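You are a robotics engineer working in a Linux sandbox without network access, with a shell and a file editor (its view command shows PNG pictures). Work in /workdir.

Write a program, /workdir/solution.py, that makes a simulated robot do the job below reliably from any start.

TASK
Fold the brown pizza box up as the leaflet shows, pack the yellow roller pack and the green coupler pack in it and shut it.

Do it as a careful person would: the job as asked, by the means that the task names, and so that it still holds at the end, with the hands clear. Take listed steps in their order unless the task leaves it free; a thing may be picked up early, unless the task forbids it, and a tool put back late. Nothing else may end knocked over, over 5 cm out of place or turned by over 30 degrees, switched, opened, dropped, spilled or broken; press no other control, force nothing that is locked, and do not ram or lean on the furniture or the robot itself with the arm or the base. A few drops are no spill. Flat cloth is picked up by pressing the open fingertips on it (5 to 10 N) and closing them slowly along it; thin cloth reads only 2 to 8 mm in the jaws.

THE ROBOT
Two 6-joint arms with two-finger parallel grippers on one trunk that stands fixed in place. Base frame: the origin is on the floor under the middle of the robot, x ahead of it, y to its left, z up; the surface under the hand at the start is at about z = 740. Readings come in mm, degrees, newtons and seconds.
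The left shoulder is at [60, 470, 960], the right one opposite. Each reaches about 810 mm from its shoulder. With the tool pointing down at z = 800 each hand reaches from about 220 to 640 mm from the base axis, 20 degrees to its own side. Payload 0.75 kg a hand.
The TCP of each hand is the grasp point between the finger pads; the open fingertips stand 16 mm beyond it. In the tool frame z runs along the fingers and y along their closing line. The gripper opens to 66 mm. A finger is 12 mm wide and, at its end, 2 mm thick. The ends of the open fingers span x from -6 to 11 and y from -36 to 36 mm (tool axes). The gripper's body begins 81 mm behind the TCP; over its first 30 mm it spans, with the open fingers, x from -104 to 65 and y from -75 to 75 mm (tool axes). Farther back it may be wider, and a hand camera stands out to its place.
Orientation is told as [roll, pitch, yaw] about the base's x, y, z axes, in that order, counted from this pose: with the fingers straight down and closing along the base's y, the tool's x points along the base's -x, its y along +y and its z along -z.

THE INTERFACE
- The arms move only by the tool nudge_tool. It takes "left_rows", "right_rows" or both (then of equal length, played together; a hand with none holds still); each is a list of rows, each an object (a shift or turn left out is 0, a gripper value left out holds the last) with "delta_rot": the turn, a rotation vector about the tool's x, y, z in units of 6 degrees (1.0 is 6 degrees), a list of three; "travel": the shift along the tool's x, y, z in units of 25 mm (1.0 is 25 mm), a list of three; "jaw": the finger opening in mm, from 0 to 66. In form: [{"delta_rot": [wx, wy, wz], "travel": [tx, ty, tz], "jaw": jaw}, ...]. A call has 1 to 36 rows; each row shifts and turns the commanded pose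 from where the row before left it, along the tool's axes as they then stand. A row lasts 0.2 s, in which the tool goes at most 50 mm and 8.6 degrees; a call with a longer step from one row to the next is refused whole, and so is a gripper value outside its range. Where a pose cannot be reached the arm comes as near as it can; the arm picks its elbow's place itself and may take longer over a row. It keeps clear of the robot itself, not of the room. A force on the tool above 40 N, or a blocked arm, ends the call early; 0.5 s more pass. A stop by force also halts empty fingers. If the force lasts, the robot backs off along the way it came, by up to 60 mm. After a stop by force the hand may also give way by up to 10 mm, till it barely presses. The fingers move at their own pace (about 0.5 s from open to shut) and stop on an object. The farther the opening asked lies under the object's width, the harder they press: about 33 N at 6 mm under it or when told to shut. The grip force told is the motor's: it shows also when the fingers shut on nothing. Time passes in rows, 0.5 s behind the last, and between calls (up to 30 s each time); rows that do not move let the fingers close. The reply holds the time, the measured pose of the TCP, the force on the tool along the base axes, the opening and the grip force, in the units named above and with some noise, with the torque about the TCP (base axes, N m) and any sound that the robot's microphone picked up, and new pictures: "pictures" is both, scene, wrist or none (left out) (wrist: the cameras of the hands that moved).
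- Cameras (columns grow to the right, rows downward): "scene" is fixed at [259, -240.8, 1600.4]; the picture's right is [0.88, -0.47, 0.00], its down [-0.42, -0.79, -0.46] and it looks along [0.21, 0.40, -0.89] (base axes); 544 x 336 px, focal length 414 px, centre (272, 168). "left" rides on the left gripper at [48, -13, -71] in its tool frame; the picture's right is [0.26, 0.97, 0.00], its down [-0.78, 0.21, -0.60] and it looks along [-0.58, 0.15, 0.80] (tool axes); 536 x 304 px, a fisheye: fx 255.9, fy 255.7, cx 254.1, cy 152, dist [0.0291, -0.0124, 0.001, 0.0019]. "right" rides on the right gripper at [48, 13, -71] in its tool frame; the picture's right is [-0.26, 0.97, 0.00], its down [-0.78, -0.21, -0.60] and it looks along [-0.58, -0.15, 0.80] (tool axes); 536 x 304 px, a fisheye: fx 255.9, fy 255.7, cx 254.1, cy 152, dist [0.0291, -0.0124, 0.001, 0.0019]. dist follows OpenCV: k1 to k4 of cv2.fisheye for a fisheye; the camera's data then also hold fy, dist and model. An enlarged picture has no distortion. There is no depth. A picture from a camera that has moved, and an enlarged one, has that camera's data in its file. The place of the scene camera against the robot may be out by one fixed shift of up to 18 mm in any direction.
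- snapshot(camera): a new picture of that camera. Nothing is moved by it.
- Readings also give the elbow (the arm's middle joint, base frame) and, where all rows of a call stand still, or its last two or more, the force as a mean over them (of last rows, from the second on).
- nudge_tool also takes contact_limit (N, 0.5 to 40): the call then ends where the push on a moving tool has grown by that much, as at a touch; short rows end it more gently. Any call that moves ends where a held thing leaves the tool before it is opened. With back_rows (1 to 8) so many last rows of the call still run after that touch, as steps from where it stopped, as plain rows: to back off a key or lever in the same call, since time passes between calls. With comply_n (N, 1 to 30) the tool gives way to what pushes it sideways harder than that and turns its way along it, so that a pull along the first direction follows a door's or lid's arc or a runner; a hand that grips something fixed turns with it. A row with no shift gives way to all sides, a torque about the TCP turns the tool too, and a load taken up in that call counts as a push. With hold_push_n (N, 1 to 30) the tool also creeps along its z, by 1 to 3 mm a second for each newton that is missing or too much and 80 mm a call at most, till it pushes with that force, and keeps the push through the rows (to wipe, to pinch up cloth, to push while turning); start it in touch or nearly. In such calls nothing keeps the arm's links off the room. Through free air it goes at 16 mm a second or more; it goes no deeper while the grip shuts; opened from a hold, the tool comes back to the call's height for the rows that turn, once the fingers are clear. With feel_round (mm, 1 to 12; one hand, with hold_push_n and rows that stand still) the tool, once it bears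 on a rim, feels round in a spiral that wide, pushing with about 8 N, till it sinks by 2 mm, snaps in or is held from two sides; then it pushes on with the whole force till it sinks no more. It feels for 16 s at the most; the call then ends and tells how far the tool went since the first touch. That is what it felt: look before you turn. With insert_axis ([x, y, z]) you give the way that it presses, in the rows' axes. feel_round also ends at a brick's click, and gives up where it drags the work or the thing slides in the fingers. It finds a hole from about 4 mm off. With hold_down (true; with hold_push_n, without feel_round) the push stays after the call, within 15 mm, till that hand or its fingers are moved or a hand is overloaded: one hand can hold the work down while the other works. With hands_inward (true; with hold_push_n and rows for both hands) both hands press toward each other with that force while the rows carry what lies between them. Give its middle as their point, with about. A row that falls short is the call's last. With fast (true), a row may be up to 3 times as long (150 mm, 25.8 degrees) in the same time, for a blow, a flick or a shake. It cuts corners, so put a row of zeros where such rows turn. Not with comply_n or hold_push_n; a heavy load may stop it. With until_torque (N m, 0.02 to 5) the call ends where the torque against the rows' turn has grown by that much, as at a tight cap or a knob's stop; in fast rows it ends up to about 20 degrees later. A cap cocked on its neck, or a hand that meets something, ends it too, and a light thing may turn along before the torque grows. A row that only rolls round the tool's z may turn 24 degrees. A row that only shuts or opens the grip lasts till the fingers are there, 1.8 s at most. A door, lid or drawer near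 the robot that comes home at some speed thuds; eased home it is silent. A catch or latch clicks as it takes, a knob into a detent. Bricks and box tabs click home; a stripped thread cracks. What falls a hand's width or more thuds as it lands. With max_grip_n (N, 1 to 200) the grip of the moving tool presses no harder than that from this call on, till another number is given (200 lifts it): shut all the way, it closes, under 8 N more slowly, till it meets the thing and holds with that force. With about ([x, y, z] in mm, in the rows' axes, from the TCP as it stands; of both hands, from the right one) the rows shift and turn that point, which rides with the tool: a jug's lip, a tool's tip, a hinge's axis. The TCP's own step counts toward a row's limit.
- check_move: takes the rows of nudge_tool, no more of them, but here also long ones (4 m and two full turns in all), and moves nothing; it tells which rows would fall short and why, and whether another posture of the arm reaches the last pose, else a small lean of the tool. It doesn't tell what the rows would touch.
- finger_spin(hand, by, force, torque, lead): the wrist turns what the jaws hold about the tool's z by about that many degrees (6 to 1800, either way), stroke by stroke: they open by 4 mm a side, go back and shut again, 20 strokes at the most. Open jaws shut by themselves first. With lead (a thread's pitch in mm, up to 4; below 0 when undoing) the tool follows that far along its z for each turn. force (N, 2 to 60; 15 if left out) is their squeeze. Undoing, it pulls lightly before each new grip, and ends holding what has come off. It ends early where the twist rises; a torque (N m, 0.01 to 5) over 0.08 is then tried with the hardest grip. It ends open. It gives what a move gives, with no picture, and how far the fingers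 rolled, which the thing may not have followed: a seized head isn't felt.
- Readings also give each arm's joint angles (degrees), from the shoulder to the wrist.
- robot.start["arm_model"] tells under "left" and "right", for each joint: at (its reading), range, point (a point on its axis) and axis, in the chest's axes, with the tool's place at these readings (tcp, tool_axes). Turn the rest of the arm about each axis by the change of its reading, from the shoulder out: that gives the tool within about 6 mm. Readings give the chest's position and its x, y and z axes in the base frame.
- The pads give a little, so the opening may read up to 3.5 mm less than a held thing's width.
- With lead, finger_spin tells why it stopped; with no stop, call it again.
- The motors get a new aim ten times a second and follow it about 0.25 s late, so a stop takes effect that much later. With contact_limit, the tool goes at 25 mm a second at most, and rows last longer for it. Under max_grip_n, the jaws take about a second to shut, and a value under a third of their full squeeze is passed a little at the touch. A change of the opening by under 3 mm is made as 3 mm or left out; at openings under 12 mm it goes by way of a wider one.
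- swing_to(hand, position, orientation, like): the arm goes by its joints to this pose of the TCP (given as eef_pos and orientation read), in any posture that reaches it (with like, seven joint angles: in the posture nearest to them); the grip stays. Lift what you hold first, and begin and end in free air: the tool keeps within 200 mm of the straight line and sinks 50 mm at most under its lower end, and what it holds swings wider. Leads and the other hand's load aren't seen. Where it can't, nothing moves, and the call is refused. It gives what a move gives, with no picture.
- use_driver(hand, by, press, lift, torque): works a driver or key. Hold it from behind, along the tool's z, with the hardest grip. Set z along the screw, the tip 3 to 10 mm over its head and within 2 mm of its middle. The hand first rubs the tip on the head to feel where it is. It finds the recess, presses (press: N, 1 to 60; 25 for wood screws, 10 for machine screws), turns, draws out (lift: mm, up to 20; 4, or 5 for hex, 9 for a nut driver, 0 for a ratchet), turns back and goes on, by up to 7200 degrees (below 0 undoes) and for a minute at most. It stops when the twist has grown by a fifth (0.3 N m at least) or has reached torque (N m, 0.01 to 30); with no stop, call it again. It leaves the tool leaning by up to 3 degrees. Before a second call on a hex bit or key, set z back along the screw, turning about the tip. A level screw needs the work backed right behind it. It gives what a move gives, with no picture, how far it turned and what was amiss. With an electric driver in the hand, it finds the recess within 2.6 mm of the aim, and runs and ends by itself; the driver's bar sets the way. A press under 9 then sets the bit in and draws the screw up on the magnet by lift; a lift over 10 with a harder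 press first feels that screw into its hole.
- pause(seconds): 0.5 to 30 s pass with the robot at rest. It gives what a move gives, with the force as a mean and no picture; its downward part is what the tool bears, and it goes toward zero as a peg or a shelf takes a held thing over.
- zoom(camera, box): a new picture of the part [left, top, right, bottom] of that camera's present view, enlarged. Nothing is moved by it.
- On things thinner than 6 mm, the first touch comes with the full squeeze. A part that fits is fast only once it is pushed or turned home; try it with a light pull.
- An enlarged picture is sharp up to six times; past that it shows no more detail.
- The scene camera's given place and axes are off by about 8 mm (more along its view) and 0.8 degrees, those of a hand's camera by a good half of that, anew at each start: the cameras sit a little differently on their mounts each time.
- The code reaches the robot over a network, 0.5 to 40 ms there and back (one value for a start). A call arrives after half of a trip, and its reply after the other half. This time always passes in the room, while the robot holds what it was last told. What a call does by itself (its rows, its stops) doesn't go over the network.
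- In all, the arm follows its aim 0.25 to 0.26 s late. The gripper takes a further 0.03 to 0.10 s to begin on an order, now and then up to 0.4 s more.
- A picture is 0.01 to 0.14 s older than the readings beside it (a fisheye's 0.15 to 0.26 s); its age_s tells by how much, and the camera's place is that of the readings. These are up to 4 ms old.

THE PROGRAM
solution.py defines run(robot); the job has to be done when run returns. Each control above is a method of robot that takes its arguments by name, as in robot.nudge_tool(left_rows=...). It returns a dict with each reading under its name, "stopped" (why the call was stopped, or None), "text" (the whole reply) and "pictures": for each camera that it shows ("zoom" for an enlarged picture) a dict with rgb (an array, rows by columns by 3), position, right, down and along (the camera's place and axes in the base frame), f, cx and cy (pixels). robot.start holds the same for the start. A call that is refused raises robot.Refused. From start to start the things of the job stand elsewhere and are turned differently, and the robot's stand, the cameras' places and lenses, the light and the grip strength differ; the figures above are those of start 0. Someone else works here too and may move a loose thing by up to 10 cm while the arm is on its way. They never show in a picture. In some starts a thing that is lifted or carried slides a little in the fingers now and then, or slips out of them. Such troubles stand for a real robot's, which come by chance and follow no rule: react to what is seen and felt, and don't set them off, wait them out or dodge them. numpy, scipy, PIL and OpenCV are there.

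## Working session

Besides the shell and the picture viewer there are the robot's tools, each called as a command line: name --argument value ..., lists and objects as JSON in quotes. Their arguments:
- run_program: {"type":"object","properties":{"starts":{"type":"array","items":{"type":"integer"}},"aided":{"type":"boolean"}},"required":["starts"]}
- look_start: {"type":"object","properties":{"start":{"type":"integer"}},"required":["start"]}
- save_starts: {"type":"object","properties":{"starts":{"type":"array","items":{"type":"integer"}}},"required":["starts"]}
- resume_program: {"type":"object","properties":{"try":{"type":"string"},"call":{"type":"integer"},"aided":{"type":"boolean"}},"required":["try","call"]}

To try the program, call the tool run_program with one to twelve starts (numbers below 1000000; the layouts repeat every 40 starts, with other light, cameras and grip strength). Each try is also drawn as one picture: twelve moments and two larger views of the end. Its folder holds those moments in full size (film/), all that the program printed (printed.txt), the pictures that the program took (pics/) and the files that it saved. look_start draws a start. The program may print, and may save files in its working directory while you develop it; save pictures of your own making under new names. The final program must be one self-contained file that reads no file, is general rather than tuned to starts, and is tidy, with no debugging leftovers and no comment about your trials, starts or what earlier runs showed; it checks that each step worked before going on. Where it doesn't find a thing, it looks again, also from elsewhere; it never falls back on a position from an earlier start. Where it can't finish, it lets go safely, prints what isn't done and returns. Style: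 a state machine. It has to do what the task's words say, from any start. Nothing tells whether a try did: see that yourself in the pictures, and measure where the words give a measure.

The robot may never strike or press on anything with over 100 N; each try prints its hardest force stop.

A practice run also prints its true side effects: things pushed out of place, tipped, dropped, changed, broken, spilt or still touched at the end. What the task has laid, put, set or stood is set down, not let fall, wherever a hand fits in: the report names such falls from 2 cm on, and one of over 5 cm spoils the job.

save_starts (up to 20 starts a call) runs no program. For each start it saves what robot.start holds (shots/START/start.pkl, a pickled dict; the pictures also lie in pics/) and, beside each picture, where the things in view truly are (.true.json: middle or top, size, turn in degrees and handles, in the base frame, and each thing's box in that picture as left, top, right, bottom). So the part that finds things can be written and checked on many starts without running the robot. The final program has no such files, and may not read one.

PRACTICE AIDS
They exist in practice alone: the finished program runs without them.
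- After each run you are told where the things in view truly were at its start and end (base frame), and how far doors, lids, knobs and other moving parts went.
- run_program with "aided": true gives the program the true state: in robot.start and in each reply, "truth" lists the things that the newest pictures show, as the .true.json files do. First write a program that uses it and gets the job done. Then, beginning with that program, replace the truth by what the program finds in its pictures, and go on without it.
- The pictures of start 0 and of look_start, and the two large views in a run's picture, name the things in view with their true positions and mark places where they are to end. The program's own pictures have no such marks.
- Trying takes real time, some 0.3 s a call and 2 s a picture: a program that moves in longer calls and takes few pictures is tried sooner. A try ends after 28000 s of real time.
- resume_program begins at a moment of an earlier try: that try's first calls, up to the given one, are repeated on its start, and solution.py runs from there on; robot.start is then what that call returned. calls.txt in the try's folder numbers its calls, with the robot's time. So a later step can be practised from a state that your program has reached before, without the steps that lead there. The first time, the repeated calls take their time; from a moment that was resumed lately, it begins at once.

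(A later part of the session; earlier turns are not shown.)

```bash
cd /workdir && cat src/c_card.py src/g_room.py src/h_plan.py
```

```text
# ---------------------------------------------------------------- the blank

CARD = 3.0
SIDE, FRONT, EAR, WING, LID, FLAP = 91.5, 81.6, 78.15, 86.9, 134.7, 288.0     # creases, from the floor's middle
TOP, INNER, INNER_EDGE = 134.6, 141.3, 193.0
WALL, EAR_LENGTH, WING_WIDTH, FLAP_LENGTH = 53.4, 60.3, 45.4, 45.6
CREASE_MOMENT = 220.0       # N mm, about what a long crease takes once it yields
SIDES = (("far", 1), ("near", -1))


def mirrored(half):
    return half + [(-x, y) for x, y in reversed(half)]


def blank():
    """name: (parent, the crease's outward direction, its distance, the outline as it lies flat)."""
    panels = {
        "floor": (None, None, 0, mirrored([(SIDE, -FRONT), (SIDE, FRONT)])),
        "front": ("floor", -Y, FRONT, mirrored([(92.7, -FRONT), (92.7, -TOP)])),
        "top": ("front", -Y, TOP, mirrored([(89.2, -TOP), (88.9, -INNER)])),
        "inner": ("top", -Y, INNER, mirrored([(88.9, -INNER), (86.1, -193), (68, -193), (66, -195.9),
                                              (34.5, -195.9), (32.5, -193)])),
        "back": ("floor", Y, FRONT, mirrored([(92.7, FRONT), (92.7, LID)])),
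        "lid": ("back", Y, LID, mirrored([(87.4, LID), (87.4, FLAP)])),
        "flap": ("lid", Y, FLAP, mirrored([(82.7, FLAP), (70.7, 333.6)])),
    }
    wall = [(SIDE, -EAR), (144.9, -EAR), (144.9, EAR), (SIDE, EAR)]
    ear = [(94.7, EAR), (142.9, EAR), (143, 118.3), (132.9, 138.5), (94.7, 138.5)]
    wing = [(WING, 141.1), (96.3, 143.3), (105.7, 149.6), (114.9, 159.8), (123.7, 173.7), (132.4, 191),
            (132.3, 264.4), (WING, 282.2)]
    for side, s in SIDES:
        panels[side + " wall"] = ("floor", s * X, SIDE, [(s * x, y) for x, y in wall])
        panels[side + " wing"] = ("lid", s * X, WING, [(s * x, y) for x, y in wing])
        for end, e in (("front", -1), ("back", 1)):
            panels[f"{side} {end} ear"] = (side + " wall", e * Y, EAR, [(s * x, e * y) for x, y in ear])
    return panels


PANELS = blank()
CREASES = list(PANELS)[1:]
OUTLINES = [np.array(panel[3], np.float32) for panel in PANELS.values()]


def rim_samples():
    """Points along the panels' outlines: the panel's number, the point and the outward direction."""
    owners, points, outward = [], [], []
    for number, outline in enumerate(OUTLINES):
        sense = np.sign(cv2.contourArea(outline, oriented=True))
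        for a, b in zip(outline, np.roll(outline, -1, axis=0)):
            length = np.linalg.norm(b - a)
            count = int((length - 2) / 6)
            for k in range(count):
                owners.append(number)
                points.append([*(a + unit(b - a) * (2 + (k + 0.5) / count * (length - 4))), 0])
                outward.append(sense * np.cross([*unit(b - a), 0], Z))
    return np.array(owners), np.array(points), np.array(outward)


def fine_outline(outline):
    """An outline with corners every 20 mm, so that it stays true in a fisheye."""
    pairs = zip(outline, np.roll(outline, -1, axis=0))
    points = np.vstack([np.linspace(a, b, int(np.linalg.norm(b - a) / 20) + 1, endpoint=False) for a, b in pairs])
    return np.c_[points, np.zeros(len(points))]


def panel_mask(outline):
    """A panel drawn at two pixels a millimetre, with the origin at pixel (400, 400)."""
    return cv2.fillPoly(np.zeros((1100, 800), np.uint8), [np.round(outline * 2 + 400).astype(np.int32)], 1) > 0


def face_samples(number):
    """Points all over a panel, its rim included."""
    grid = np.mgrid[-144:145:9, -198:340:9, 0:1].reshape(3, -1).T
    inside = PANEL_MASKS[number][grid[:, 1] * 2 + 400, grid[:, 0] * 2 + 400]
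    return np.vstack([grid[inside], RIM_POINT[RIM_OWNER == number], FINE_OUTLINES[number]])


RIM_OWNER, RIM_POINT, RIM_OUTWARD = rim_samples()
FINE_OUTLINES = [fine_outline(outline) for outline in OUTLINES]
PANEL_MASKS = [panel_mask(outline) for outline in OUTLINES]
FACES = {name: face_samples(number) for number, name in enumerate(PANELS)}
FACE_OWNER = np.repeat(list(FACES), [len(face) for face in FACES.values()])


class Box:
    """Where the blank lies and how far each crease is folded."""

    NAMES = ["x", "y", "yaw"] + CREASES

    def __init__(self, values=None):
        self.values = np.zeros(len(self.NAMES)) if values is None else np.array(values, float)
        self.place = self.values[:3]

    def __getitem__(self, name):
        return self.values[self.NAMES.index(name)]

    def placed(self, x, y, yaw):
        return Box([x, y, yaw, *self.values[3:]])

    def folded(self, angles):
        return Box([angles.get(name, value) for name, value in zip(self.NAMES, self.values)])

    def frame(self):
        return frame_at(*self.place)

    def slope(self):
        """How far the lid is turned from lying open."""
        return self["back"] + self["lid"]

    def distance(self, other):
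        """How far the floor's corners are from those of another box, at the most."""
        corners = FINE_OUTLINES[0]
        return np.linalg.norm(apply(self.frame(), corners) - apply(other.frame(), corners), axis=1).max()

    @cached_property
    def local(self):
        """For each panel, the pose in the box frame that takes its flat outline to the middle of its thickness."""
        poses = {"floor": shift(z=CARD / 2)}
        for name, angle in zip(CREASES, self.values[3:]):
            parent, outward, distance, _ = PANELS[name]
            fold = turn((outward[1], -outward[0], 0), angle)
            fold[:3, 3] = distance * (outward - fold[:3, :3] @ outward)
            poses[name] = poses[parent] @ fold
        return poses

    @cached_property
    def cloud(self):
        """Points all over the card, in the box frame."""
        return np.vstack([apply(self.local[name], face) for name, face in FACES.items()])

    @cached_property
    def skeleton(self):
        """Points along the panels' outlines, in the box frame."""
        return np.vstack([apply(pose, outline) for pose, outline in zip(self.local.values(), FINE_OUTLINES)])

    def panels(self):
        return self.frame() @ np.array(list(self.local.values()))

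    def outlines(self):
        return [apply(pose, outline) for pose, outline in zip(self.panels(), FINE_OUTLINES)]

    def rim(self, eye):
        """The rim samples on the faces that are turned toward an eye, and their outward directions."""
        poses = self.panels()
        facing = np.sign(np.einsum("ij,ij->i", eye - poses[:, :3, 3], poses[:, :3, 2]))
        local = RIM_POINT + np.outer(facing[RIM_OWNER], Z * CARD / 2)
        turns = poses[RIM_OWNER, :3, :3]
        return (np.einsum("nij,nj->ni", turns, local) + poses[RIM_OWNER, :3, 3],
                np.einsum("nij,nj->ni", turns, RIM_OUTWARD))

    def first_hit(self, eye, points):
        """How far behind each point the ray from an eye first meets another panel than the point's own."""
        length = np.linalg.norm(points - eye, axis=1)
        nearest = np.full(len(points), np.inf)
        for number, (pose, mask) in enumerate(zip(self.panels(), PANEL_MASKS)):
            start = apply(invert(pose), eye)
            rays = (points - eye) @ pose[:3, :3]
            share = (np.sign(start[2]) * CARD / 2 - start[2]) / (rays[:, 2] + 1e-9)
            cell = np.clip((start[:2] + share[:, None] * rays[:, :2]) * 2 + 400.5, 0, [799, 1099]).astype(int)
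            hit = mask[cell[:, 1], cell[:, 0]] & (share > 0) & (RIM_OWNER != number)
            nearest[hit] = np.minimum(nearest[hit], (share[hit] - 1) * length[hit])
        return nearest


# ---------------------------------------------------------------- the packs

class Pack:
    """A pack's place (x, y, yaw and the height of its underside); its frame has x along its length."""

    SIZES = {"yellow roller pack": (70.0, 46.0, 17.0), "green coupler pack": (62.0, 50.0, 16.0)}
    BERTHS = {"yellow roller pack": (-33.0, 8.0), "green coupler pack": (31.0, 8.0)}      # in the box frame

    def __init__(self, name, place):
        self.name, self.place = name, np.array(place, float)
        self.length, self.width, self.height = self.SIZES[name]

    def frame(self):
        return frame_at(*self.place)

    def corners(self):
        return apply(self.frame(), block((-0.5, 0.5), (-0.5, 0.5), (0, 1)) * self.SIZES[self.name])

    def outlines(self):
        return [self.corners()[face] for face in ([1, 3, 7, 5], [0, 1, 3, 2], [4, 5, 7, 6], [0, 1, 5, 4], [2, 3, 7, 6])]

    def lies_in(self, box):
        """Whether the pack is on the box's floor, clear of where the lid's wings and flap come down."""
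        x, y, z = apply(invert(box.frame()), self.corners()).T
        return abs(x).max() < 78 and y.min() > -60 and y.max() < 80 and z.max() < 44


# ---------------------------------------------------------------- the room

def carried(frames, points):
    """Points of the box frame in each of many frames."""
    return np.asarray(points) @ frames[:, :3, :3].swapaxes(1, 2) + frames[:, None, :3, 3]


class Room:
    """Where the table is and how high things stand on it, on a grid, as the hands' cameras saw it."""

    CELL = 5.0
    GRID = np.moveaxis(np.mgrid[140:860:CELL, -600:760:CELL], 0, -1)
    LEAFLET_WIDTH, LEAFLET_TOP, LEAFLET_LEAN = 420.0, 275.0, 24.0

    def __init__(self, box, views):
        x, y = np.moveaxis(self.GRID, -1, 0)
        card = np.zeros(x.shape, np.uint8)
        for outline in box.outlines():
            cv2.fillPoly(card, [np.round((outline[:, 1::-1] - self.GRID[0, 0, ::-1]) / self.CELL).astype(np.int32)], 1)
        bare = self.grown(card, 10) == 0
        colour = self.mosaic(views, bare & (self.grown(card, 60) > 0))
        red, green, blue = np.moveaxis(colour / colour.max(axis=-1, keepdims=True), -1, 0)
        warmth, purple = red - blue, (red + blue) / 2 - green
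        things = cv2.morphologyEx(np.uint8(bare & (np.hypot(warmth, purple) > 0.2)), cv2.MORPH_OPEN, np.ones((3, 3)))
        clear = bare & (self.grown(things, 10) == 0)
        floor = np.ma.masked_array((warmth > 0.05) | (colour.max(axis=-1) < 0.4), ~clear)
        near = x[:36, 0][floor[:36, 80:210].mean(axis=1).filled(0) > 0.5].max(initial=LEDGE)
        left = y[0, 200:][floor[28:60, 200:].mean(axis=0).filled(0) > 0.5].min(initial=y.max())
        self.table = (x > near + 10) & (y < left - 10)
        cloth = np.float32(things * self.table * (purple > 0.12) * 60)
        solid = np.float32(np.maximum(things * self.table * (purple <= 0.12) * 28, self.leaflet(colour.min(axis=-1), clear)))
        self.heights = {margin: self.grown(np.maximum(solid, cloth), margin) for margin in (5, 20)}
        self.heights[0] = np.maximum(solid, -self.grown(-self.grown(cloth, 10), 25))
        self.debug = colour, warmth, floor, near, left

    def grown(self, grid, margin):
        size = 2 * round(margin / self.CELL) + 1
        return cv2.dilate(grid, cv2.getStructuringElement(cv2.MORPH_ELLIPSE, (size, size)))

    def mosaic(self, views, grey):
        """The table's plane in the median colours of all views, each balanced so that some cells are a grey of 1."""
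        plane, layers = np.dstack([self.GRID, np.full(grey.shape, TABLE)]), []
        for view in views:
            pixels, local = view.project(plane), unit(apply(invert(view.pose), plane))
            seen = (sample(view.usable, pixels) > 0.99) & (local[..., 2] > 0.3)
            if (seen & grey).sum() > 200:
                colour = sample(view.rgb, pixels) + 2
                layers.append(np.ma.masked_array(colour / np.median(colour[seen & grey], axis=0), np.dstack([~seen] * 3)))
        return np.ma.median(np.ma.stack(layers), axis=0).filled(1.0).astype(np.float32)

    def leaflet(self, whiteness, clear):
        """The heights of the leaflet, which leans back from the best line between grey table and white paper."""
        rise = np.clip((np.roll(whiteness, -2, axis=0) - np.roll(whiteness, 2, axis=0)) / 0.25, -0.5, 1)
        rise = np.float32(rise * np.roll(clear, 2, axis=0) * np.roll(clear, -2, axis=0) * (np.roll(whiteness, -2, axis=0) > 1))
        feet, along = np.mgrid[420:800:2.5, -400:600:self.CELL]
        best = (0.25,)
        for slant in np.arange(-24, 24.1, 1):
            points = np.dstack([feet - along * sin(slant), along * cos(slant)])
            line = sample(rise, ((points - self.GRID[0, 0]) / self.CELL + 0.5)[..., ::-1])
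            score = cv2.blur(line, (int(self.LEAFLET_WIDTH / self.CELL), 3), borderType=cv2.BORDER_CONSTANT)
            at = np.unravel_index(score.argmax(), score.shape)
            best = max(best, (score[at], slant, *points[at]))
        self.found = best
        if len(best) == 1:
            return 0
        behind, aside = np.moveaxis((self.GRID - best[2:]) @ turn(Z, best[1])[:2, :2], -1, 0)
        heights = np.minimum(8 + behind * cos(self.LEAFLET_LEAN) / sin(self.LEAFLET_LEAN), self.LEAFLET_TOP)
        return heights * (behind > 0) * (abs(aside) < self.LEAFLET_WIDTH / 2 + 20)

    def at(self, grid, points):
        cells = np.clip((points[..., :2] - self.GRID[0, 0]) / self.CELL + 0.5, 0, np.array(grid.shape) - 1).astype(int)
        return grid[cells[..., 0], cells[..., 1]]

    def hits(self, points, margin):
        """How many of each set of points come within a margin of something."""
        x, z = points[..., 0], points[..., 2] - TABLE
        ledge = (x < LEDGE + margin) & (z > 10) & (z < LEDGE_TOP + margin)
        return (ledge | (np.maximum(z, 1) < self.at(self.heights[margin], points))).sum(axis=-1)

    def crowding(self, points):
        """A cost for each set of points, for coming near something."""
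        costs = 12.0 * (self.hits(points, 20) > 0)
        for margin, cost in ((5, 37.0), (0, np.inf)):
            near = np.flatnonzero(costs)
            costs[near[self.hits(points[near], margin) > 0]] = cost
        return costs


# ---------------------------------------------------------------- planning

def frames_of(places):
    x, y, yaw = np.reshape(places, (-1, 3)).T
    frames = np.tile(shift(z=TABLE), (len(x), 1, 1))
    frames[:, :2] = np.moveaxis([[cos(yaw), -sin(yaw), 0 * x, x], [sin(yaw), cos(yaw), 0 * x, y]], -1, 0)
    return frames


class Planner:
    """Chooses where the box is to lie for a step, which hand works and how, and how the other hand holds the box."""

    COARSE = block(np.arange(270, 501, 12), np.arange(0, 271, 18), np.arange(-36, 37, 9))
    FINE = block(np.arange(270, 501, 6), np.arange(-27, 271, 9), np.arange(-45, 46, 4.5))

    def __init__(self, arms, room):
        self.arms, self.room = arms, room

    def other(self, arm):
        return self.arms[arm is self.arms[0]]

    def rate_move(self, arm, move, frames):
        """The cost of a move for an arm, with the box in each of some frames."""
        costs = arm.strain(frames[:, None] @ move.poses) + move.cost
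        able = np.flatnonzero(np.isfinite(costs))
        if len(able):
            costs += move.crowding
        if len(able) and np.isfinite(move.crowding):
            costs[able] += self.room.crowding(carried(frames[able], move.points[move.points[:, 2] < 280]))
            if len(move.footing):
                costs[~self.room.at(self.room.table, carried(frames, move.footing)).all(axis=1)] = np.inf
        return np.max([costs] + [self.rate_move(arm, later, frames) for later in move.later], axis=0)

    def rate(self, arm, moves, frames):
        return np.array([self.rate_move(arm, move, frames) for move in moves]).reshape(len(moves), len(frames)).T

    @staticmethod
    def pairing(work, hold, side):
        """The cost of a move and a hold together; side is 1 if the left hand works."""
        pose, gap, _ = hold.keys[-1]
        wrists = work.poses[:, :3, 3] - HAND * work.poses[:, :3, 2]
        crossing = (side * (wrists - apply(pose, -HAND * Z))[:, 1]).min()
        if crossing < 20:
            return np.inf
        points = apply(invert(pose), np.vstack([work.points] + [
            shape.cloud[np.isin(FACE_OWNER, work.touches)][::3] for _, _, shape in work.checks[2:]]))
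        apart = min(from_body(points).min(), from_fingers(points, gap).min())
        lever = abs(np.cross(work.pushes[0] - hold.spot, work.pushes[1])[2]) if work.pushes else 0.0
        return max(0, 35 - apart) + max(0, 120 - crossing) / 8 + lever / 8 if apart > 12 and lever < 125 else np.inf

    def places(self, box, grid):
        """Where the box may be taken in a straight line, cheapest first, and the cost of taking it there."""
        def hits(places):
            return self.room.hits(carried(frames_of(places), outline), 0)

        outline = box.folded({name: max(0, box[name]) for name in CREASES}).skeleton[::2]
        places = grid[self.room.at(self.room.table, carried(frames_of(grid), FINE_OUTLINES[0][::3])).all(axis=1)]
        places = np.vstack([part[hits(part) == 0] for part in np.array_split(places, 20)])
        for share in (0.25, 0.5, 0.75):
            places = places[hits(box.place + share * (places - box.place)) <= hits([box.place]) + 1]
        costs = (10 + np.linalg.norm((places - box.place) * (1, 1, 3), axis=1) / 20 + abs(places[:, 2]) / 12
                 + np.minimum(self.room.crowding(carried(frames_of(places), box.skeleton[::2])), 50) / 2)
        order = np.argsort(costs)
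        return np.vstack([box.place, places[order]]), np.r_[abs(box["yaw"]) / 12, costs[order]]

    def plan(self, box, works, holds, patience=0.0, arms=None):
        """The best place (None for the present one), arm, move and hold; patience favours the present place."""
        best, pairs = (np.inf,), {}
        for grid in (self.COARSE, self.FINE):
            places, detours = self.places(box, grid)
            detours[1:] += patience
            for chunk, arm in product(np.split(np.arange(len(places)), range(1, len(places), 200)), arms or self.arms):
                if len(chunk) and detours[chunk[0]] < best[0]:
                    best = self.improve(best, arm, works, holds, places[chunk], detours[chunk], pairs)
            if best[0] < 65:
                break
        note("plan", box, best)
        if not np.isfinite(best[0]):
            raise Failure("the hands cannot reach it")
        return (None if np.allclose(best[1], box.place) else best[1], *best[2:])

    def improve(self, best, arm, works, holds, places, detours, pairs):
        """The better of a plan and the best one for an arm at some places."""
        frames = frames_of(places)
        work_costs = self.rate(arm, works, frames) + detours[:, None]
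        hopeful = work_costs.min(axis=1) < best[0]
        if not hopeful.any():
            return best
        hold_costs = self.rate(self.other(arm), holds, frames[hopeful]) if holds else np.zeros((hopeful.sum(), 1))
        totals = work_costs[hopeful, :, None] + hold_costs[:, None, :]
        bounds = totals.min(axis=0)
        for w, h in zip(*np.unravel_index(np.argsort(bounds, axis=None), bounds.shape)):
            if bounds[w, h] >= best[0]:
                break
            if (arm, w, h) not in pairs:
                pairs[arm, w, h] = self.pairing(works[w], holds[h], -arm.side) if holds else 0.0
            if bounds[w, h] + pairs[arm, w, h] < best[0]:
                place = places[hopeful][totals[:, w, h].argmin()]
                best = (bounds[w, h] + pairs[arm, w, h], place, arm, works[w], holds[h] if holds else None)
        return best

    def shifting(self, box, place):
        """How to take the box to a place, or part of the way: the arm, its grip or prop, and the places on the way."""
        moves = [move for side, _ in SIDES if box[side + " wall"] > 65 for move in Carry.wall(box, side)]
        for candidates, share in product((moves, Prop.on_floor(box)), (1, 0.7, 0.45)):
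            places = box.place + np.outer(np.linspace(0, share, 4), place - box.place)
            frames = frames_of(places)
            costs = np.array([self.rate(arm, candidates, frames).max(axis=0) for arm in self.arms])
            if candidates is not moves:
                heading = frames[0, :3, :3].T @ unit((frames[-1] - frames[0])[:3, 3])
                costs += [np.linalg.norm(prop.spot) / 30 + 6 * abs(heading @ prop.poses[1, :3, 1]) for prop in candidates]
            if np.isfinite(costs).any():
                a, k = np.unravel_index(costs.argmin(), costs.shape)
                return self.arms[a], candidates[k], places
        raise Failure("the box cannot be taken to where the hands reach it")

    def fetching(self, box, pack):
        """The arm that takes a pack best, and the ways to set it down that go with its possible grips."""
        picks = [Fetch.pick(box, pack, *choice) for choice in product((0, -12, 12, -24, 24, -34, 34), (-1, 1))]
        costs, arm = min(((self.rate(arm, picks, frames_of([box.place]))[0], arm) for arm in self.arms),
                         key=lambda item: item[0].min())
        puts = []
        for pick, cost in zip(picks, costs):
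            for put in Fetch.puts(box, pack, *pick.choice):
                put.cost += cost
                puts.append(put)
        return arm, puts

    def clearance(self, arm, box, path, gap):
        """How near a hand comes to the box, the other arm and the room along a path of joint angles."""
        other, limbs = self.other(arm), self.other(arm).limbs()[:30]
        things = np.vstack([apply(box.frame(), box.cloud[box.cloud[:, 2] > 6]), apply(other.goal(), hand_points(other.jaw))])
        least = np.inf
        for pose in map(arm.forward, path):
            points, hand = apply(invert(pose), things), apply(pose, hand_points(gap))
            least = min(least, from_body(points).min(), from_fingers(points, gap).min(),
                        from_body(apply(invert(pose), limbs[:, :3])).min() - 35)
            if self.room.hits(hand[hand[:, 2] > TABLE + 32], 5) or hand[:, 2].min() < TABLE + 5:
                least = min(least, 0.0)
        return least

    def route(self, arm, box, pose, gap):
        """The lowest way for a hand to a pose that keeps clear of everything."""
        end, rest = arm.inverse(pose), arm.inverse(arm.rest)
        if not np.isfinite(end).all():
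            raise Failure(f"the {arm.name} hand cannot reach far enough")
        widest, tried = max(gap, arm.jaw), []
        wanted = min(25.0, self.clearance(arm, box, [arm.aim, end], widest) - 2)
        for stops, height in product(([end], [rest, end]), (100, 160, 230, 300)):
            path = [q for a, b in zip([arm.aim, *stops], stops) for q in arm.route(a, b, height)]
            if np.isfinite(path).all():
                tried.append((self.clearance(arm, box, path, widest), path))
                if tried[-1][0] >= wanted:
                    break
        if not tried:
            raise Failure(f"the {arm.name} hand finds no way")
        note("route", arm, wanted, tried)
        return max(tried, key=lambda item: item[0])[1]
```

```bash
cd /workdir && cat src/f_moves.py
```

```text
# ---------------------------------------------------------------- the hand's shape

def faces(corners):
    return np.unique(ConvexHull(corners).equations.round(4), axis=0)


FINGER = np.vstack([block((-1.6, 10), (0, 2), (TIP_Z,)), block((-27, 27), (6.5, 30), (-59,)),
                    block((-27, 27), (8, 42), (-81,))])
BODY = [block((-28, 28), (-52, 52), (-81, -130)), block((-104, -28), (-24, 24), (-95, -135)),
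        block((28, 65), (-30, 30), (-60, -100)), block((-40, 40), (-35, 35), (-130, -240))]
FINGER_FACES, BODY_FACES = faces(FINGER), [faces(part) for part in BODY]
BODY_POINTS = np.unique([(a + b) / 2 for part in BODY for a, b in product(part, part) if (a != b).sum() < 2], axis=0)


def outside(planes, points):
    """About how far points are from a convex solid."""
    return (points @ planes[:, :3].T + planes[:, 3]).max(axis=-1)


def from_fingers(points, gap):
    return outside(FINGER_FACES, np.stack([points[..., 0], abs(points[..., 1]) - gap / 2, points[..., 2]], axis=-1))


def from_body(points):
    return np.min([outside(planes, points) for planes in BODY_FACES], axis=0)


def hand_points(gap):
    finger = np.vstack([FINGER, (FINGER[:4] + FINGER[4:8]) / 2]) + Y * gap / 2
    return np.vstack([BODY_POINTS, finger, finger * [1, -1, 1]])


def standing(point, attitude, y=0.0):
    """The tool pose in which the lower corner of tip(y) is at the height of a point, and its middle over it."""
    return tool_at(np.asarray(point) + Z * TIP_HALF * abs(attitude[2, 0]), attitude, y)


def touching(box, panel, spot, attitude, gap, y):
    """The tool pose in which the finger at y just touches a panel's outer face, with its end over a spot."""
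    pose = box.local[panel]
    normal = -pose[:3, 2]
    across = abs(normal @ attitude[:3, 0]) * TIP_HALF + CARD / 2
    start = tool_at(apply(pose, spot) + across * normal, attitude, y)
    face = apply(invert(start) @ pose, FACES[panel] - Z * CARD / 2)
    backs = np.arange(0.0, 45, 1.5)
    points = face - backs[:, None, None] * (normal @ attitude[:3, :3])
    inside = (from_fingers(points, gap) < 0) & (points[..., 1] * y >= 0)
    back = backs[inside.any(axis=1)].max(initial=-1.0) + 1.0
    return shift(*back * normal) @ start, back


# ---------------------------------------------------------------- moves, in the box frame

FRONT_CHAIN, BACK_CHAIN = ("front", "top", "inner"), ("back", "lid", "flap")


def springs_to(angle):
    """Where a crease stays after it has been held at an angle for a while."""
    return max(0.0, 0.63 * angle - 5.5)


def shapes(box, creases, stations, size):
    """The box at small steps along stations, each a row of angles for some creases."""
    rows = [np.array(stations[0], float)]
    for station in stations[1:]:
        start = rows[-1]
        count = int(np.ceil(abs(station - start).sum() / size))
        rows += [start + (station - start) * (k + 1) / count for k in range(count)]
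    return [box.folded(dict(zip(creases, row))) for row in rows]


def rising(box, creases, stations, size):
    """The box at small steps from its present shape along stations, with no crease opened on the way."""
    present = [box[name] for name in creases]
    return shapes(box, creases, [present] + [np.maximum(present, station) for station in stations], size)


class Move:
    """One way for a hand to do something: keys of (tool pose, opening, shape of the box), the first in free air."""

    touches = ()        # the panels that the fingers may touch
    creases = ()        # the creases that the move is to fold
    footing = ()        # points that have to be over the table
    pushes = None       # a point and a direction, where the move pushes the blank along the table
    rocking = ()        # poses between the second key and the third
    later = ()          # moves that the same hand goes on with
    lowest = -99.0      # how low the hand has to keep clear of the room
    peak = -1           # the key at which the move turns back
    cost = 0.0

    def __init__(self, keys):
        self.keys = keys
        self.peak %= len(keys)

    @cached_property
    def checks(self):
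        return self.keys[:2] + self.keys[self.peak:1:-max(1, self.peak // 6)][::-1]

    @cached_property
    def poses(self):
        poses = [pose for pose, _, _ in self.keys]
        return np.array(poses[:2] + list(self.rocking) + poses[2:6] + poses[6:-1:2] + poses[-1:])

    @cached_property
    def points(self):
        """Where the hand and the card that it moves get to."""
        start = self.keys[0][2].skeleton
        cards = [box.skeleton[np.linalg.norm(box.skeleton - start, axis=1) > 12] for _, _, box in self.checks]
        points = np.vstack([apply(pose, hand_points(gap)) for pose, gap, _ in self.checks] + cards)
        return points[points[:, 2] > self.lowest]

    @cached_property
    def crowding(self):
        """A cost for coming near the table, or near card that is not to be touched."""
        least = min(apply(pose, BODY_POINTS)[:, 2].min() for pose, _, _ in self.checks) - 6
        for pose, gap, box in self.checks:
            raised = box.cloud[:, 2] > 6
            points = apply(invert(pose), box.cloud[raised])
            others = points[~np.isin(FACE_OWNER[raised], self.touches)]
            least = min(least, from_body(points).min(initial=99) - 2, from_fingers(others, gap).min(initial=99))
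        return 2 * max(0.0, 13 - least) if least > 3 else np.inf

    def outcome(self, box):
        """The shape that a box is expected to keep after the move."""
        return box.folded({name: max(box[name], springs_to(self.keys[self.peak][2][name])) for name in self.creases})


class Prop(Move):
    """Both open fingertips pressed on the floor or on the finished front wall, to hold the blank or to slide it."""

    def __init__(self, box, spot, heading, lean):
        self.spot = np.array(spot, float)
        attitude = turn(Z, heading) @ turn(Y, lean) @ DOWN
        self.footing = [self.spot + s * attitude[:3, 1] * OPEN / 2 for s in (-1, 1)]
        self.push, self.cost = 20.0, abs(lean) / 12
        super().__init__([(standing(self.spot + height * Z, attitude), OPEN, box) for height in (70, 1)])

    @classmethod
    def on_floor(cls, box):
        """Props on the floor, and at a higher cost on the flat panels next to it."""
        low = -(INNER_EDGE if max(abs(box[name]) for name in FRONT_CHAIN) < 3 else FRONT)
        high = FLAP if max(abs(box["back"]), abs(box["lid"])) < 3 else FRONT
        choices = product((-40, 0, 40), (-150, -108, -55, -25, 25, 55, 85, 120), range(0, 360, 30), (0, 18, -18, 32, -32))
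        props = [cls(box, (x, y, CARD), heading, lean) for x, y, heading, lean in choices if low < y < high]
        for prop in props:
            prop.cost += max(0.0, min(abs(y) for _, y, _ in prop.footing) - FRONT + 20) / 3
        return [prop for prop in props if all(abs(x) < SIDE - 12 and low + 8 < y < high - 8 for x, y, _ in prop.footing)]

    @classmethod
    def on_wall(cls, box, roll, flip):
        prop = cls(box, (0, -78, 56.5), 90 * flip, -flip * roll)
        prop.touches, prop.push, prop.cost = (*FRONT_CHAIN, "far front ear", "near front ear"), 13.0, 2.0
        return prop

    @classmethod
    def all(cls, box):
        return cls.on_floor(box) + [cls.on_wall(box, *choice) for choice in product((20, 30, 40, 50), (-1, 1))]


class Lift(Move):
    """The outer pad takes a lying panel by its edge and raises it, with the chain of panels that it ends.

    With one corner of the fingertip pressed against the edge, the finger rocks over onto its other corner.
    That lifts the edge by a few millimetres, enough for the second corner to turn in under it.
    """

    ROLL, YAW = -8.0, 10.0

    def __init__(self, chain, edge, depth, roll, way, along, rock, flip, keep=1.0):
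        outward = PANELS[chain[-1]][1]
        axis = np.cross(outward, Z)
        self.flip, self.touches, self.creases = flip, chain, chain

        def attitude(lean, yaw, roll=self.ROLL):
            heading = np.arctan2(-outward[0], outward[1]) / RAD + 90 * (1 - flip)
            return turn(Z, yaw) @ turn(axis, roll) @ turn(outward, lean) @ turn(Z, heading) @ DOWN

        def under_edge(box):
            """The fingertip's place, the last panel's slope, the tool's roll and the way that the edge goes."""
            slope = sum(box[name] for name in chain)
            corner = apply(box.local[chain[-1]], edge * outward + along * abs(axis) - Z * CARD / 2)
            rolled = np.interp(max(slope, 0.6 * corner[2]), (10, 35), (self.ROLL, roll))
            pad = max(slope, 85 + rolled)
            under = np.interp(slope, (0, 77), (4, depth)) if self.lying else max(depth, 14)
            point = corner - under * (cos(pad) * outward + sin(pad) * Z)
            point[2] = max(point[2], 0 if self.lying else 2)
            return point, slope, rolled, unit(np.cross(axis, corner - PANELS[chain[0]][2] * outward))

        self.lying = apply(way[0].local[chain[-1]], edge * outward)[2] < 13
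        start, _, rolled, _ = under_edge(way[0])
        self.outward, self.pushes = outward, (start, outward)
        yaw = self.YAW * np.sign(rock)
        if self.lying:
            start[2] = 0
            self.footing = [start - 2 * outward, start + 14 * outward]
            down = standing(start + 7 * outward, attitude(0, yaw), flip * OPEN / 2)
            self.rocking = [standing(start + height * Z, attitude(*turns), flip * OPEN / 2) for height, *turns in
                            ((0, 0, yaw), (0, rock / 2, yaw), (0, rock, yaw), (0, rock, -yaw / 2), (6, rock, -yaw / 2))]
        else:
            down = standing(start + 12 * outward, attitude(keep * rock, 0, rolled), flip * OPEN / 2)
        keys = [(shift(*10 * outward + 60 * Z) @ down, OPEN, way[0]), (down, OPEN, way[0])]
        self.forces, self.onward = [0 * Z, 0 * Z], [Z, Z]
        for box in way:
            point, slope, rolled, onward = under_edge(box)
            if self.lying and point[2] < 7:
                continue
            gap = np.interp(slope, (25, 75), (OPEN, 30))
            early = np.interp(point[2], (10, 35), (1, 0)) if self.lying and slope < 90 else 0.0
            turned = attitude(rock * (keep + early * (1 - keep)), -early * yaw / 2, rolled)
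            keys.append((standing(point, turned, flip * gap / 2), gap, box))
            needed = CREASE_MOMENT / (edge - PANELS[chain[0]][2]) * min(1.0, box[chain[0]] / 14)
            hugging = max(np.interp(point[2], (8, 20, 45), (9, 4, 0)) * (slope < 90), np.interp(slope, (20, 55), (5, 0)))
            self.forces.append(needed * onward + hugging * np.cross(axis, onward))
            self.onward.append(onward)
        super().__init__(keys)

    def outcome(self, box):
        """The ears of a side wall meet the flat card on the way, and are bent outward."""
        ears = [name for name in CREASES if PANELS[name][0] == self.creases[-1] and name.endswith("ear")]
        return super().outcome(box).folded(dict.fromkeys(ears, -35))

    @classmethod
    def wall(cls, box, name, angle):
        way = rising(box, [name], [[angle]], 6)
        return [cls([name], SIDE + WALL, 12, -8, way, *choice) for choice in product((-55, -20, 20, 55), (-28, 28), (-1, 1))]

    @classmethod
    def front(cls, box):
        way = rising(box, FRONT_CHAIN, [(14, 12, 11), (30, 17, 13), (95, 17, 13)], 6)
        return [cls(FRONT_CHAIN, INNER_EDGE, 4, -25, way, *choice)
                for choice in product((-15, 15), (-28, 28), (-1, 1), (0, 0.4))]

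    @classmethod
    def lid(cls, box):
        way = rising(box, BACK_CHAIN, [(8, 7, 1), (17, 14, 3), (90, 15, 3), (90, 35, 3)], 3)
        return [cls(BACK_CHAIN, FLAP + FLAP_LENGTH, 14, -20, way, *choice)
                for choice in product((-35, 0, 35), (-28, 28), (-1, 1), (0, 0.6))]


class Curl(Move):
    """The inner finger folds a panel over and down, till the jaws stand astride it and the wall that it hangs from."""

    def __init__(self, chain, along, depths, way, lean, flip, sink=0.0, roll=0.0):
        wall, panel = chain[0], chain[-1]
        self.touches, self.creases, self.flip = chain, chain, flip
        self.outward = outward = PANELS[wall][1]
        axis = np.cross(outward, Z)
        upright = way[-1].local[wall] @ turn(axis, -90)
        upright[:3, 3] = 0
        heading = np.arctan2(-outward[0], outward[1]) / RAD + 90 * (1 - flip)
        self.attitude = lambda rolled: upright @ turn(axis, rolled) @ turn(outward, lean) @ turn(Z, heading) @ DOWN
        keys, self.forces, self.onward = [], [0 * Z] * 2, [Z] * 2
        for box in way:
            folded = sum(box[name] for name in chain[1:])
            depth = np.interp(folded, (100, 150), depths)
            attitude = self.attitude(np.interp(folded, (110, 150), (0, roll)))
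            spot = (PANELS[panel][2] + depth) * outward + along * abs(axis)
            pose, _ = touching(box, panel, spot, attitude, OPEN, -flip * OPEN / 2)
            end = apply(pose, tip(-flip * OPEN / 2))
            span = apply(invert(way[-1].local[wall]), end)[2] + CARD / 2
            gap = min(OPEN, span + np.interp(folded, (20, 80, 105, 125), (200, 30, 10, 0)))
            keys.append((tool_at(end, attitude, -flip * gap / 2), gap, box))
            normal = box.local[panel][:3, 2]
            self.onward.append(unit(normal + np.interp(folded, (90, 120), (0, 5)) * attitude[:3, 2]))
            self.forces.append(np.interp(folded, (15, 40), (2.5, 4)) * normal)
        for depth in steps(0, sink, 3)[1:] if sink else ():
            keys.append((shift(z=-depth) @ keys[len(way) - 1][0], gap, box))
            self.onward.append(attitude[:3, 2])
            self.forces.append(4 * attitude[:3, 2])
        beside = shift(*-12 * way[0].local[panel][:3, 2]) @ keys[0][0]
        super().__init__([(beside @ shift(z=-45), OPEN, way[0]), (beside, OPEN, way[0])] + keys)

    @classmethod
    def all(cls, box):
        way = rising(box, FRONT_CHAIN, [(90, 20, 5), (90, 95, 12), (90, 97, 55)], 10)
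        return [cls(FRONT_CHAIN, 0, (40, 44), way, lean, flip, 7, 6) for lean, flip in product((0, -15, 15), (-1, 1))]

    @staticmethod
    def locked(box):
        return box.folded({name: 90 for name in CREASES if name in FRONT_CHAIN or name.endswith(("front ear", "wall"))})


class Carry(Move):
    """The jaws grip a panel by its faces and take it along a way and back; they come turned as for the way's start."""

    def __init__(self, box, panel, spot, heading, flip, way, back, touches=(), gap=50.0):
        self.touches, self.creases, self.peak = (panel, *touches), (panel,), len(way) + 1
        inward = -apply(turn(Z, heading), X)
        grasp = np.eye(4)
        grasp[:3, :3] = np.c_[np.cross(flip * Z, inward), flip * Z, inward]
        grasp = tool_at(spot, grasp)
        poses = [shape.local[panel] @ grasp for shape in way + back[1:]]
        first = shift(*apply(box.local[panel], spot) - apply(poses[0], tip())) @ poses[0]
        super().__init__([(first @ shift(z=-42), gap, box), (first, gap, box)]
                         + [(pose, 0.0, shape) for pose, shape in zip(poses, way + back[1:])])

    @classmethod
    def wall(cls, box, side):
        """Grips on a standing side wall, to take the whole box along."""
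        s = dict(SIDES)[side]
        return [cls(box, side + " wall", np.array([s * (SIDE + 29), along, 0]), 90 - 90 * s + lean, flip, [box], [box], gap=40.0)
                for along, lean, flip in product((-30, 0, 30), (0, -18, 18, -34, 34), (-1, 1))]

    @classmethod
    def ear(cls, box, name, angle):
        side, end, _ = name.split()
        s, e, wall = dict(SIDES)[side], -1 if end == "front" else 1, side + " wall"
        start = box[name] + np.clip(-box[name], 0, 22)
        way = shapes(box, [wall, name], [(box[wall], start), (88, max(start, 40)), (88, angle)], 12)
        back = shapes(box, [wall, name], [(88, angle), (95, 105), (95, 95)], 12)
        spot = np.array([s * (SIDE + 33), e * (EAR + 37), 0])
        return [cls(box, name, spot, 90 - 90 * s + lean, flip, way, back, (wall,), 54.0)
                for lean, flip in product((0, -15, 15, -30, 30), (-1, 1))]

    @classmethod
    def wing(cls, box, name, angle):
        s, moves = dict(SIDES)[name.split()[0]], []
        for more in (0, -15, 15):
            bent = (box["back"] + more, angle)
            way = shapes(box, ["back", name], [(box["back"], max(35, box[name])), bent], 12)
            back = shapes(box, ["back", name], [bent, (box["back"], springs_to(angle) + 3)], 12)
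            moves += [cls(box, name, np.array([s * (WING + 30), 250, 0]), 90 - s * slant, flip, way, back, ("lid",), 60.0)
                      for slant, flip in product((20, 30, 40, 50, 60), (-1, 1))]
        return moves

    @classmethod
    def flap(cls, box, angle):
        moves = []
        for raised in (20, 35, 50):
            way = shapes(box, ["back", "flap"], [(box["back"], box["flap"]), (raised, angle)], 12)
            back = shapes(box, ["back", "flap"], [(raised, angle), (box["back"], springs_to(angle) + 7)], 12)
            moves += [cls(box, "flap", np.array([x, FLAP + 27, 0]), heading, flip, way, back, gap=44.0)
                      for x, heading, flip in product((-30, 0, 30), (50, 70, 90, 110, 130), (-1, 1))]
        return moves


class Shut(Move):
    """One fingertip pushes the lid up from behind, and over; the other ends up behind the back wall, as a stop."""

    touches = creases = BACK_CHAIN
    ROLL = 32.0

    def __init__(self, way, flip):
        attitude = turn(X, -self.ROLL) @ turn(Z, 90 - 90 * flip) @ DOWN
        self.flip, self.at = flip, -flip * OPEN / 2
        keys, self.forces, self.onward = [], [0 * Z] * 2, [Z] * 2
        for box in way:
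            slope = box.slope()
            depth, side = np.interp(slope, (45, 125, 155, 180), (22, 85, 94, 99)), turn(X, max(slope, 111 - self.ROLL))
            corner = apply(box.local["lid"], (0, FLAP, -CARD / 2))
            across = TIP_HALF * abs(side[:3, 2] @ attitude[:3, 0]) + 2 * max(0.0, -flip * side[:3, 2] @ attitude[:3, 1])
            keys.append((tool_at(corner - apply(side, (0, depth, across)), attitude, self.at), OPEN, box))
            self.onward.append(box.local["lid"][:3, 2])
            self.forces.append(CREASE_MOMENT / (FLAP - LID - depth) * self.onward[-1])
        beside = shift(y=14) @ keys[0][0]
        super().__init__([(beside @ shift(z=-60), OPEN, way[0]), (beside, OPEN, way[0])] + keys)

    def leg(self, start, end):
        """A later part of the push, from one angle of the lid to another."""
        return Shut(shapes(self.keys[-1][2], ["lid"], [[start], [end]], 4), self.flip)

    @classmethod
    def all(cls, box):
        moves = [cls(rising(box, ["back", "lid"], [(55, 18), (90, 22), (90, 48)], 5), flip) for flip in (-1, 1)]
        for move in moves:
            move.later = [move.leg(48, 89)]
        return moves

    def outcome(self, box):
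        return box.folded({"back": 89, "lid": 92, "flap": 87})


class Tuck(Move):
    """Both open fingertips push the hanging flap in under the lid, and go down with it."""

    touches = ("flap",)

    def __init__(self, way, roll, flip, depth=30):
        attitude = turn(X, roll) @ turn(Z, 90 * flip) @ DOWN
        spot = np.array([0, FLAP + depth, 0]) + attitude[0, 1] * X * OPEN / 2
        keys = [(touching(box, "flap", spot, attitude, OPEN, OPEN / 2)[0], OPEN, box) for box in way]
        beside = shift(y=-15) @ keys[0][0]
        super().__init__([(shift(y=-25) @ beside, OPEN, way[0]), (beside, OPEN, way[0])] + keys)

    @classmethod
    def holds(cls, box):
        """Props on the front wall, each with the tuck that goes on from it."""
        over = box.folded({"back": 90, "near wing": 90, "far wing": 90})
        way, props = shapes(over, ["lid", "flap"], [(67, box["flap"] - 3), (67, 110), (71, 108), (75, 105)], 7), []
        for choice in product((35, 45), (-1, 1)):
            props.append(Prop.on_wall(box, *choice))
            props[-1].later = [cls(way, *choice)]
        return props


class Squeeze(Move):
    """One fingertip takes the lid down and pins it on the table; the other, closing, presses a standing wing flat."""

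    INSET, DEPTH = 41.0, 20.0

    def __init__(self, wing, down, over, along, lean, flip):
        outward = PANELS[wing][1]
        self.touches, self.creases, self.flip, self.pinned = (wing, "lid"), (wing,), flip, len(down) + 1
        heading = np.arctan2(-outward[0], outward[1]) / RAD + 90 * (1 - flip)
        pin = (WING - self.INSET) * outward + (0, along, CARD / 2)

        def key(box, roll, gap, away=0.0):
            attitude = turn(np.cross(outward, Z), roll) @ turn(outward, lean) @ turn(Z, heading) @ DOWN
            normal = box.local["lid"][:3, 2]
            point = apply(box.local["lid"], pin + away * outward / 3) + normal * away
            return tool_at(point + normal * TIP_HALF * abs(normal @ attitude[:3, 0]), attitude, -flip * gap / 2), gap, box

        keys = [key(box, np.interp(box.slope(), (0, 25), (8, 0)), OPEN) for box in down]
        for box in over:
            edge, face = (apply(box.local[wing], (WING + WING_WIDTH - depth) * outward + (0, along, -CARD / 2))
                          - apply(box.local["lid"], pin) for depth in (0, self.DEPTH))
            gap = np.sqrt(max(1.0, edge @ edge - self.DEPTH ** 2))
            roll = (np.arctan2(edge[2], edge @ outward) - np.arctan2(self.DEPTH, gap)) / RAD
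            if box[wing] > 90 + roll:
                gap, roll = np.linalg.norm(face), np.arctan2(face[2], face @ outward) / RAD
            if gap < OPEN:
                keys.append(key(box, roll, gap))
        near = key(down[0], 0, OPEN, 14)
        super().__init__([(shift(z=65) @ shift(y=-20) @ near[0], OPEN, down[0]), near] + keys)

    @classmethod
    def all(cls, box, name, angle):
        down = shapes(box, ["back", "lid"], [(box["back"], box["lid"]), (0, max(0, box["lid"] - 10)), (0, 0)], 5)
        over = shapes(down[-1], [name], [[70], [angle]], 7)
        return [cls(name, down, over, *choice) for choice in product((215, 240), (0, -15, 15), (-1, 1))]

    def outcome(self, box):
        return super().outcome(box).folded({"back": 0, "lid": 6})


class Fetch(Move):
    """The jaws come down on the long sides of a pack, given in the box frame, or set it down there."""

    lowest = 32.0

    def __init__(self, box, frame, gap, lean, flip):
        self.frame, self.choice = frame, (lean, flip)
        self.grasp = standing(3 * Z, turn(Y, lean) @ turn(Z, 90 - 90 * flip) @ DOWN)
        self.cost = abs(lean) / 6
        super().__init__([(shift(z=height) @ frame @ self.grasp @ shift(aside), gap, box)
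                          for height, aside in ((80, 30), (0, 0), (35, 0))])

    @classmethod
    def pick(cls, box, pack, lean, flip):
        frame = invert(box.frame()) @ pack.frame()
        return cls(box, frame, pack.width + 10 if abs(frame[:2, 3]).max() < SIDE else OPEN, lean, flip)

    @classmethod
    def puts(cls, box, pack, lean, flip):
        moves = []
        for yaw in (-90, 90):
            moves.append(cls(box, frame_at(*Pack.BERTHS[pack.name], yaw, CARD), pack.width + 8, lean, flip))
            moves[-1].cost += abs((box["yaw"] + yaw - pack.place[2] + 180) % 360 - 180) / 6
        return moves
```

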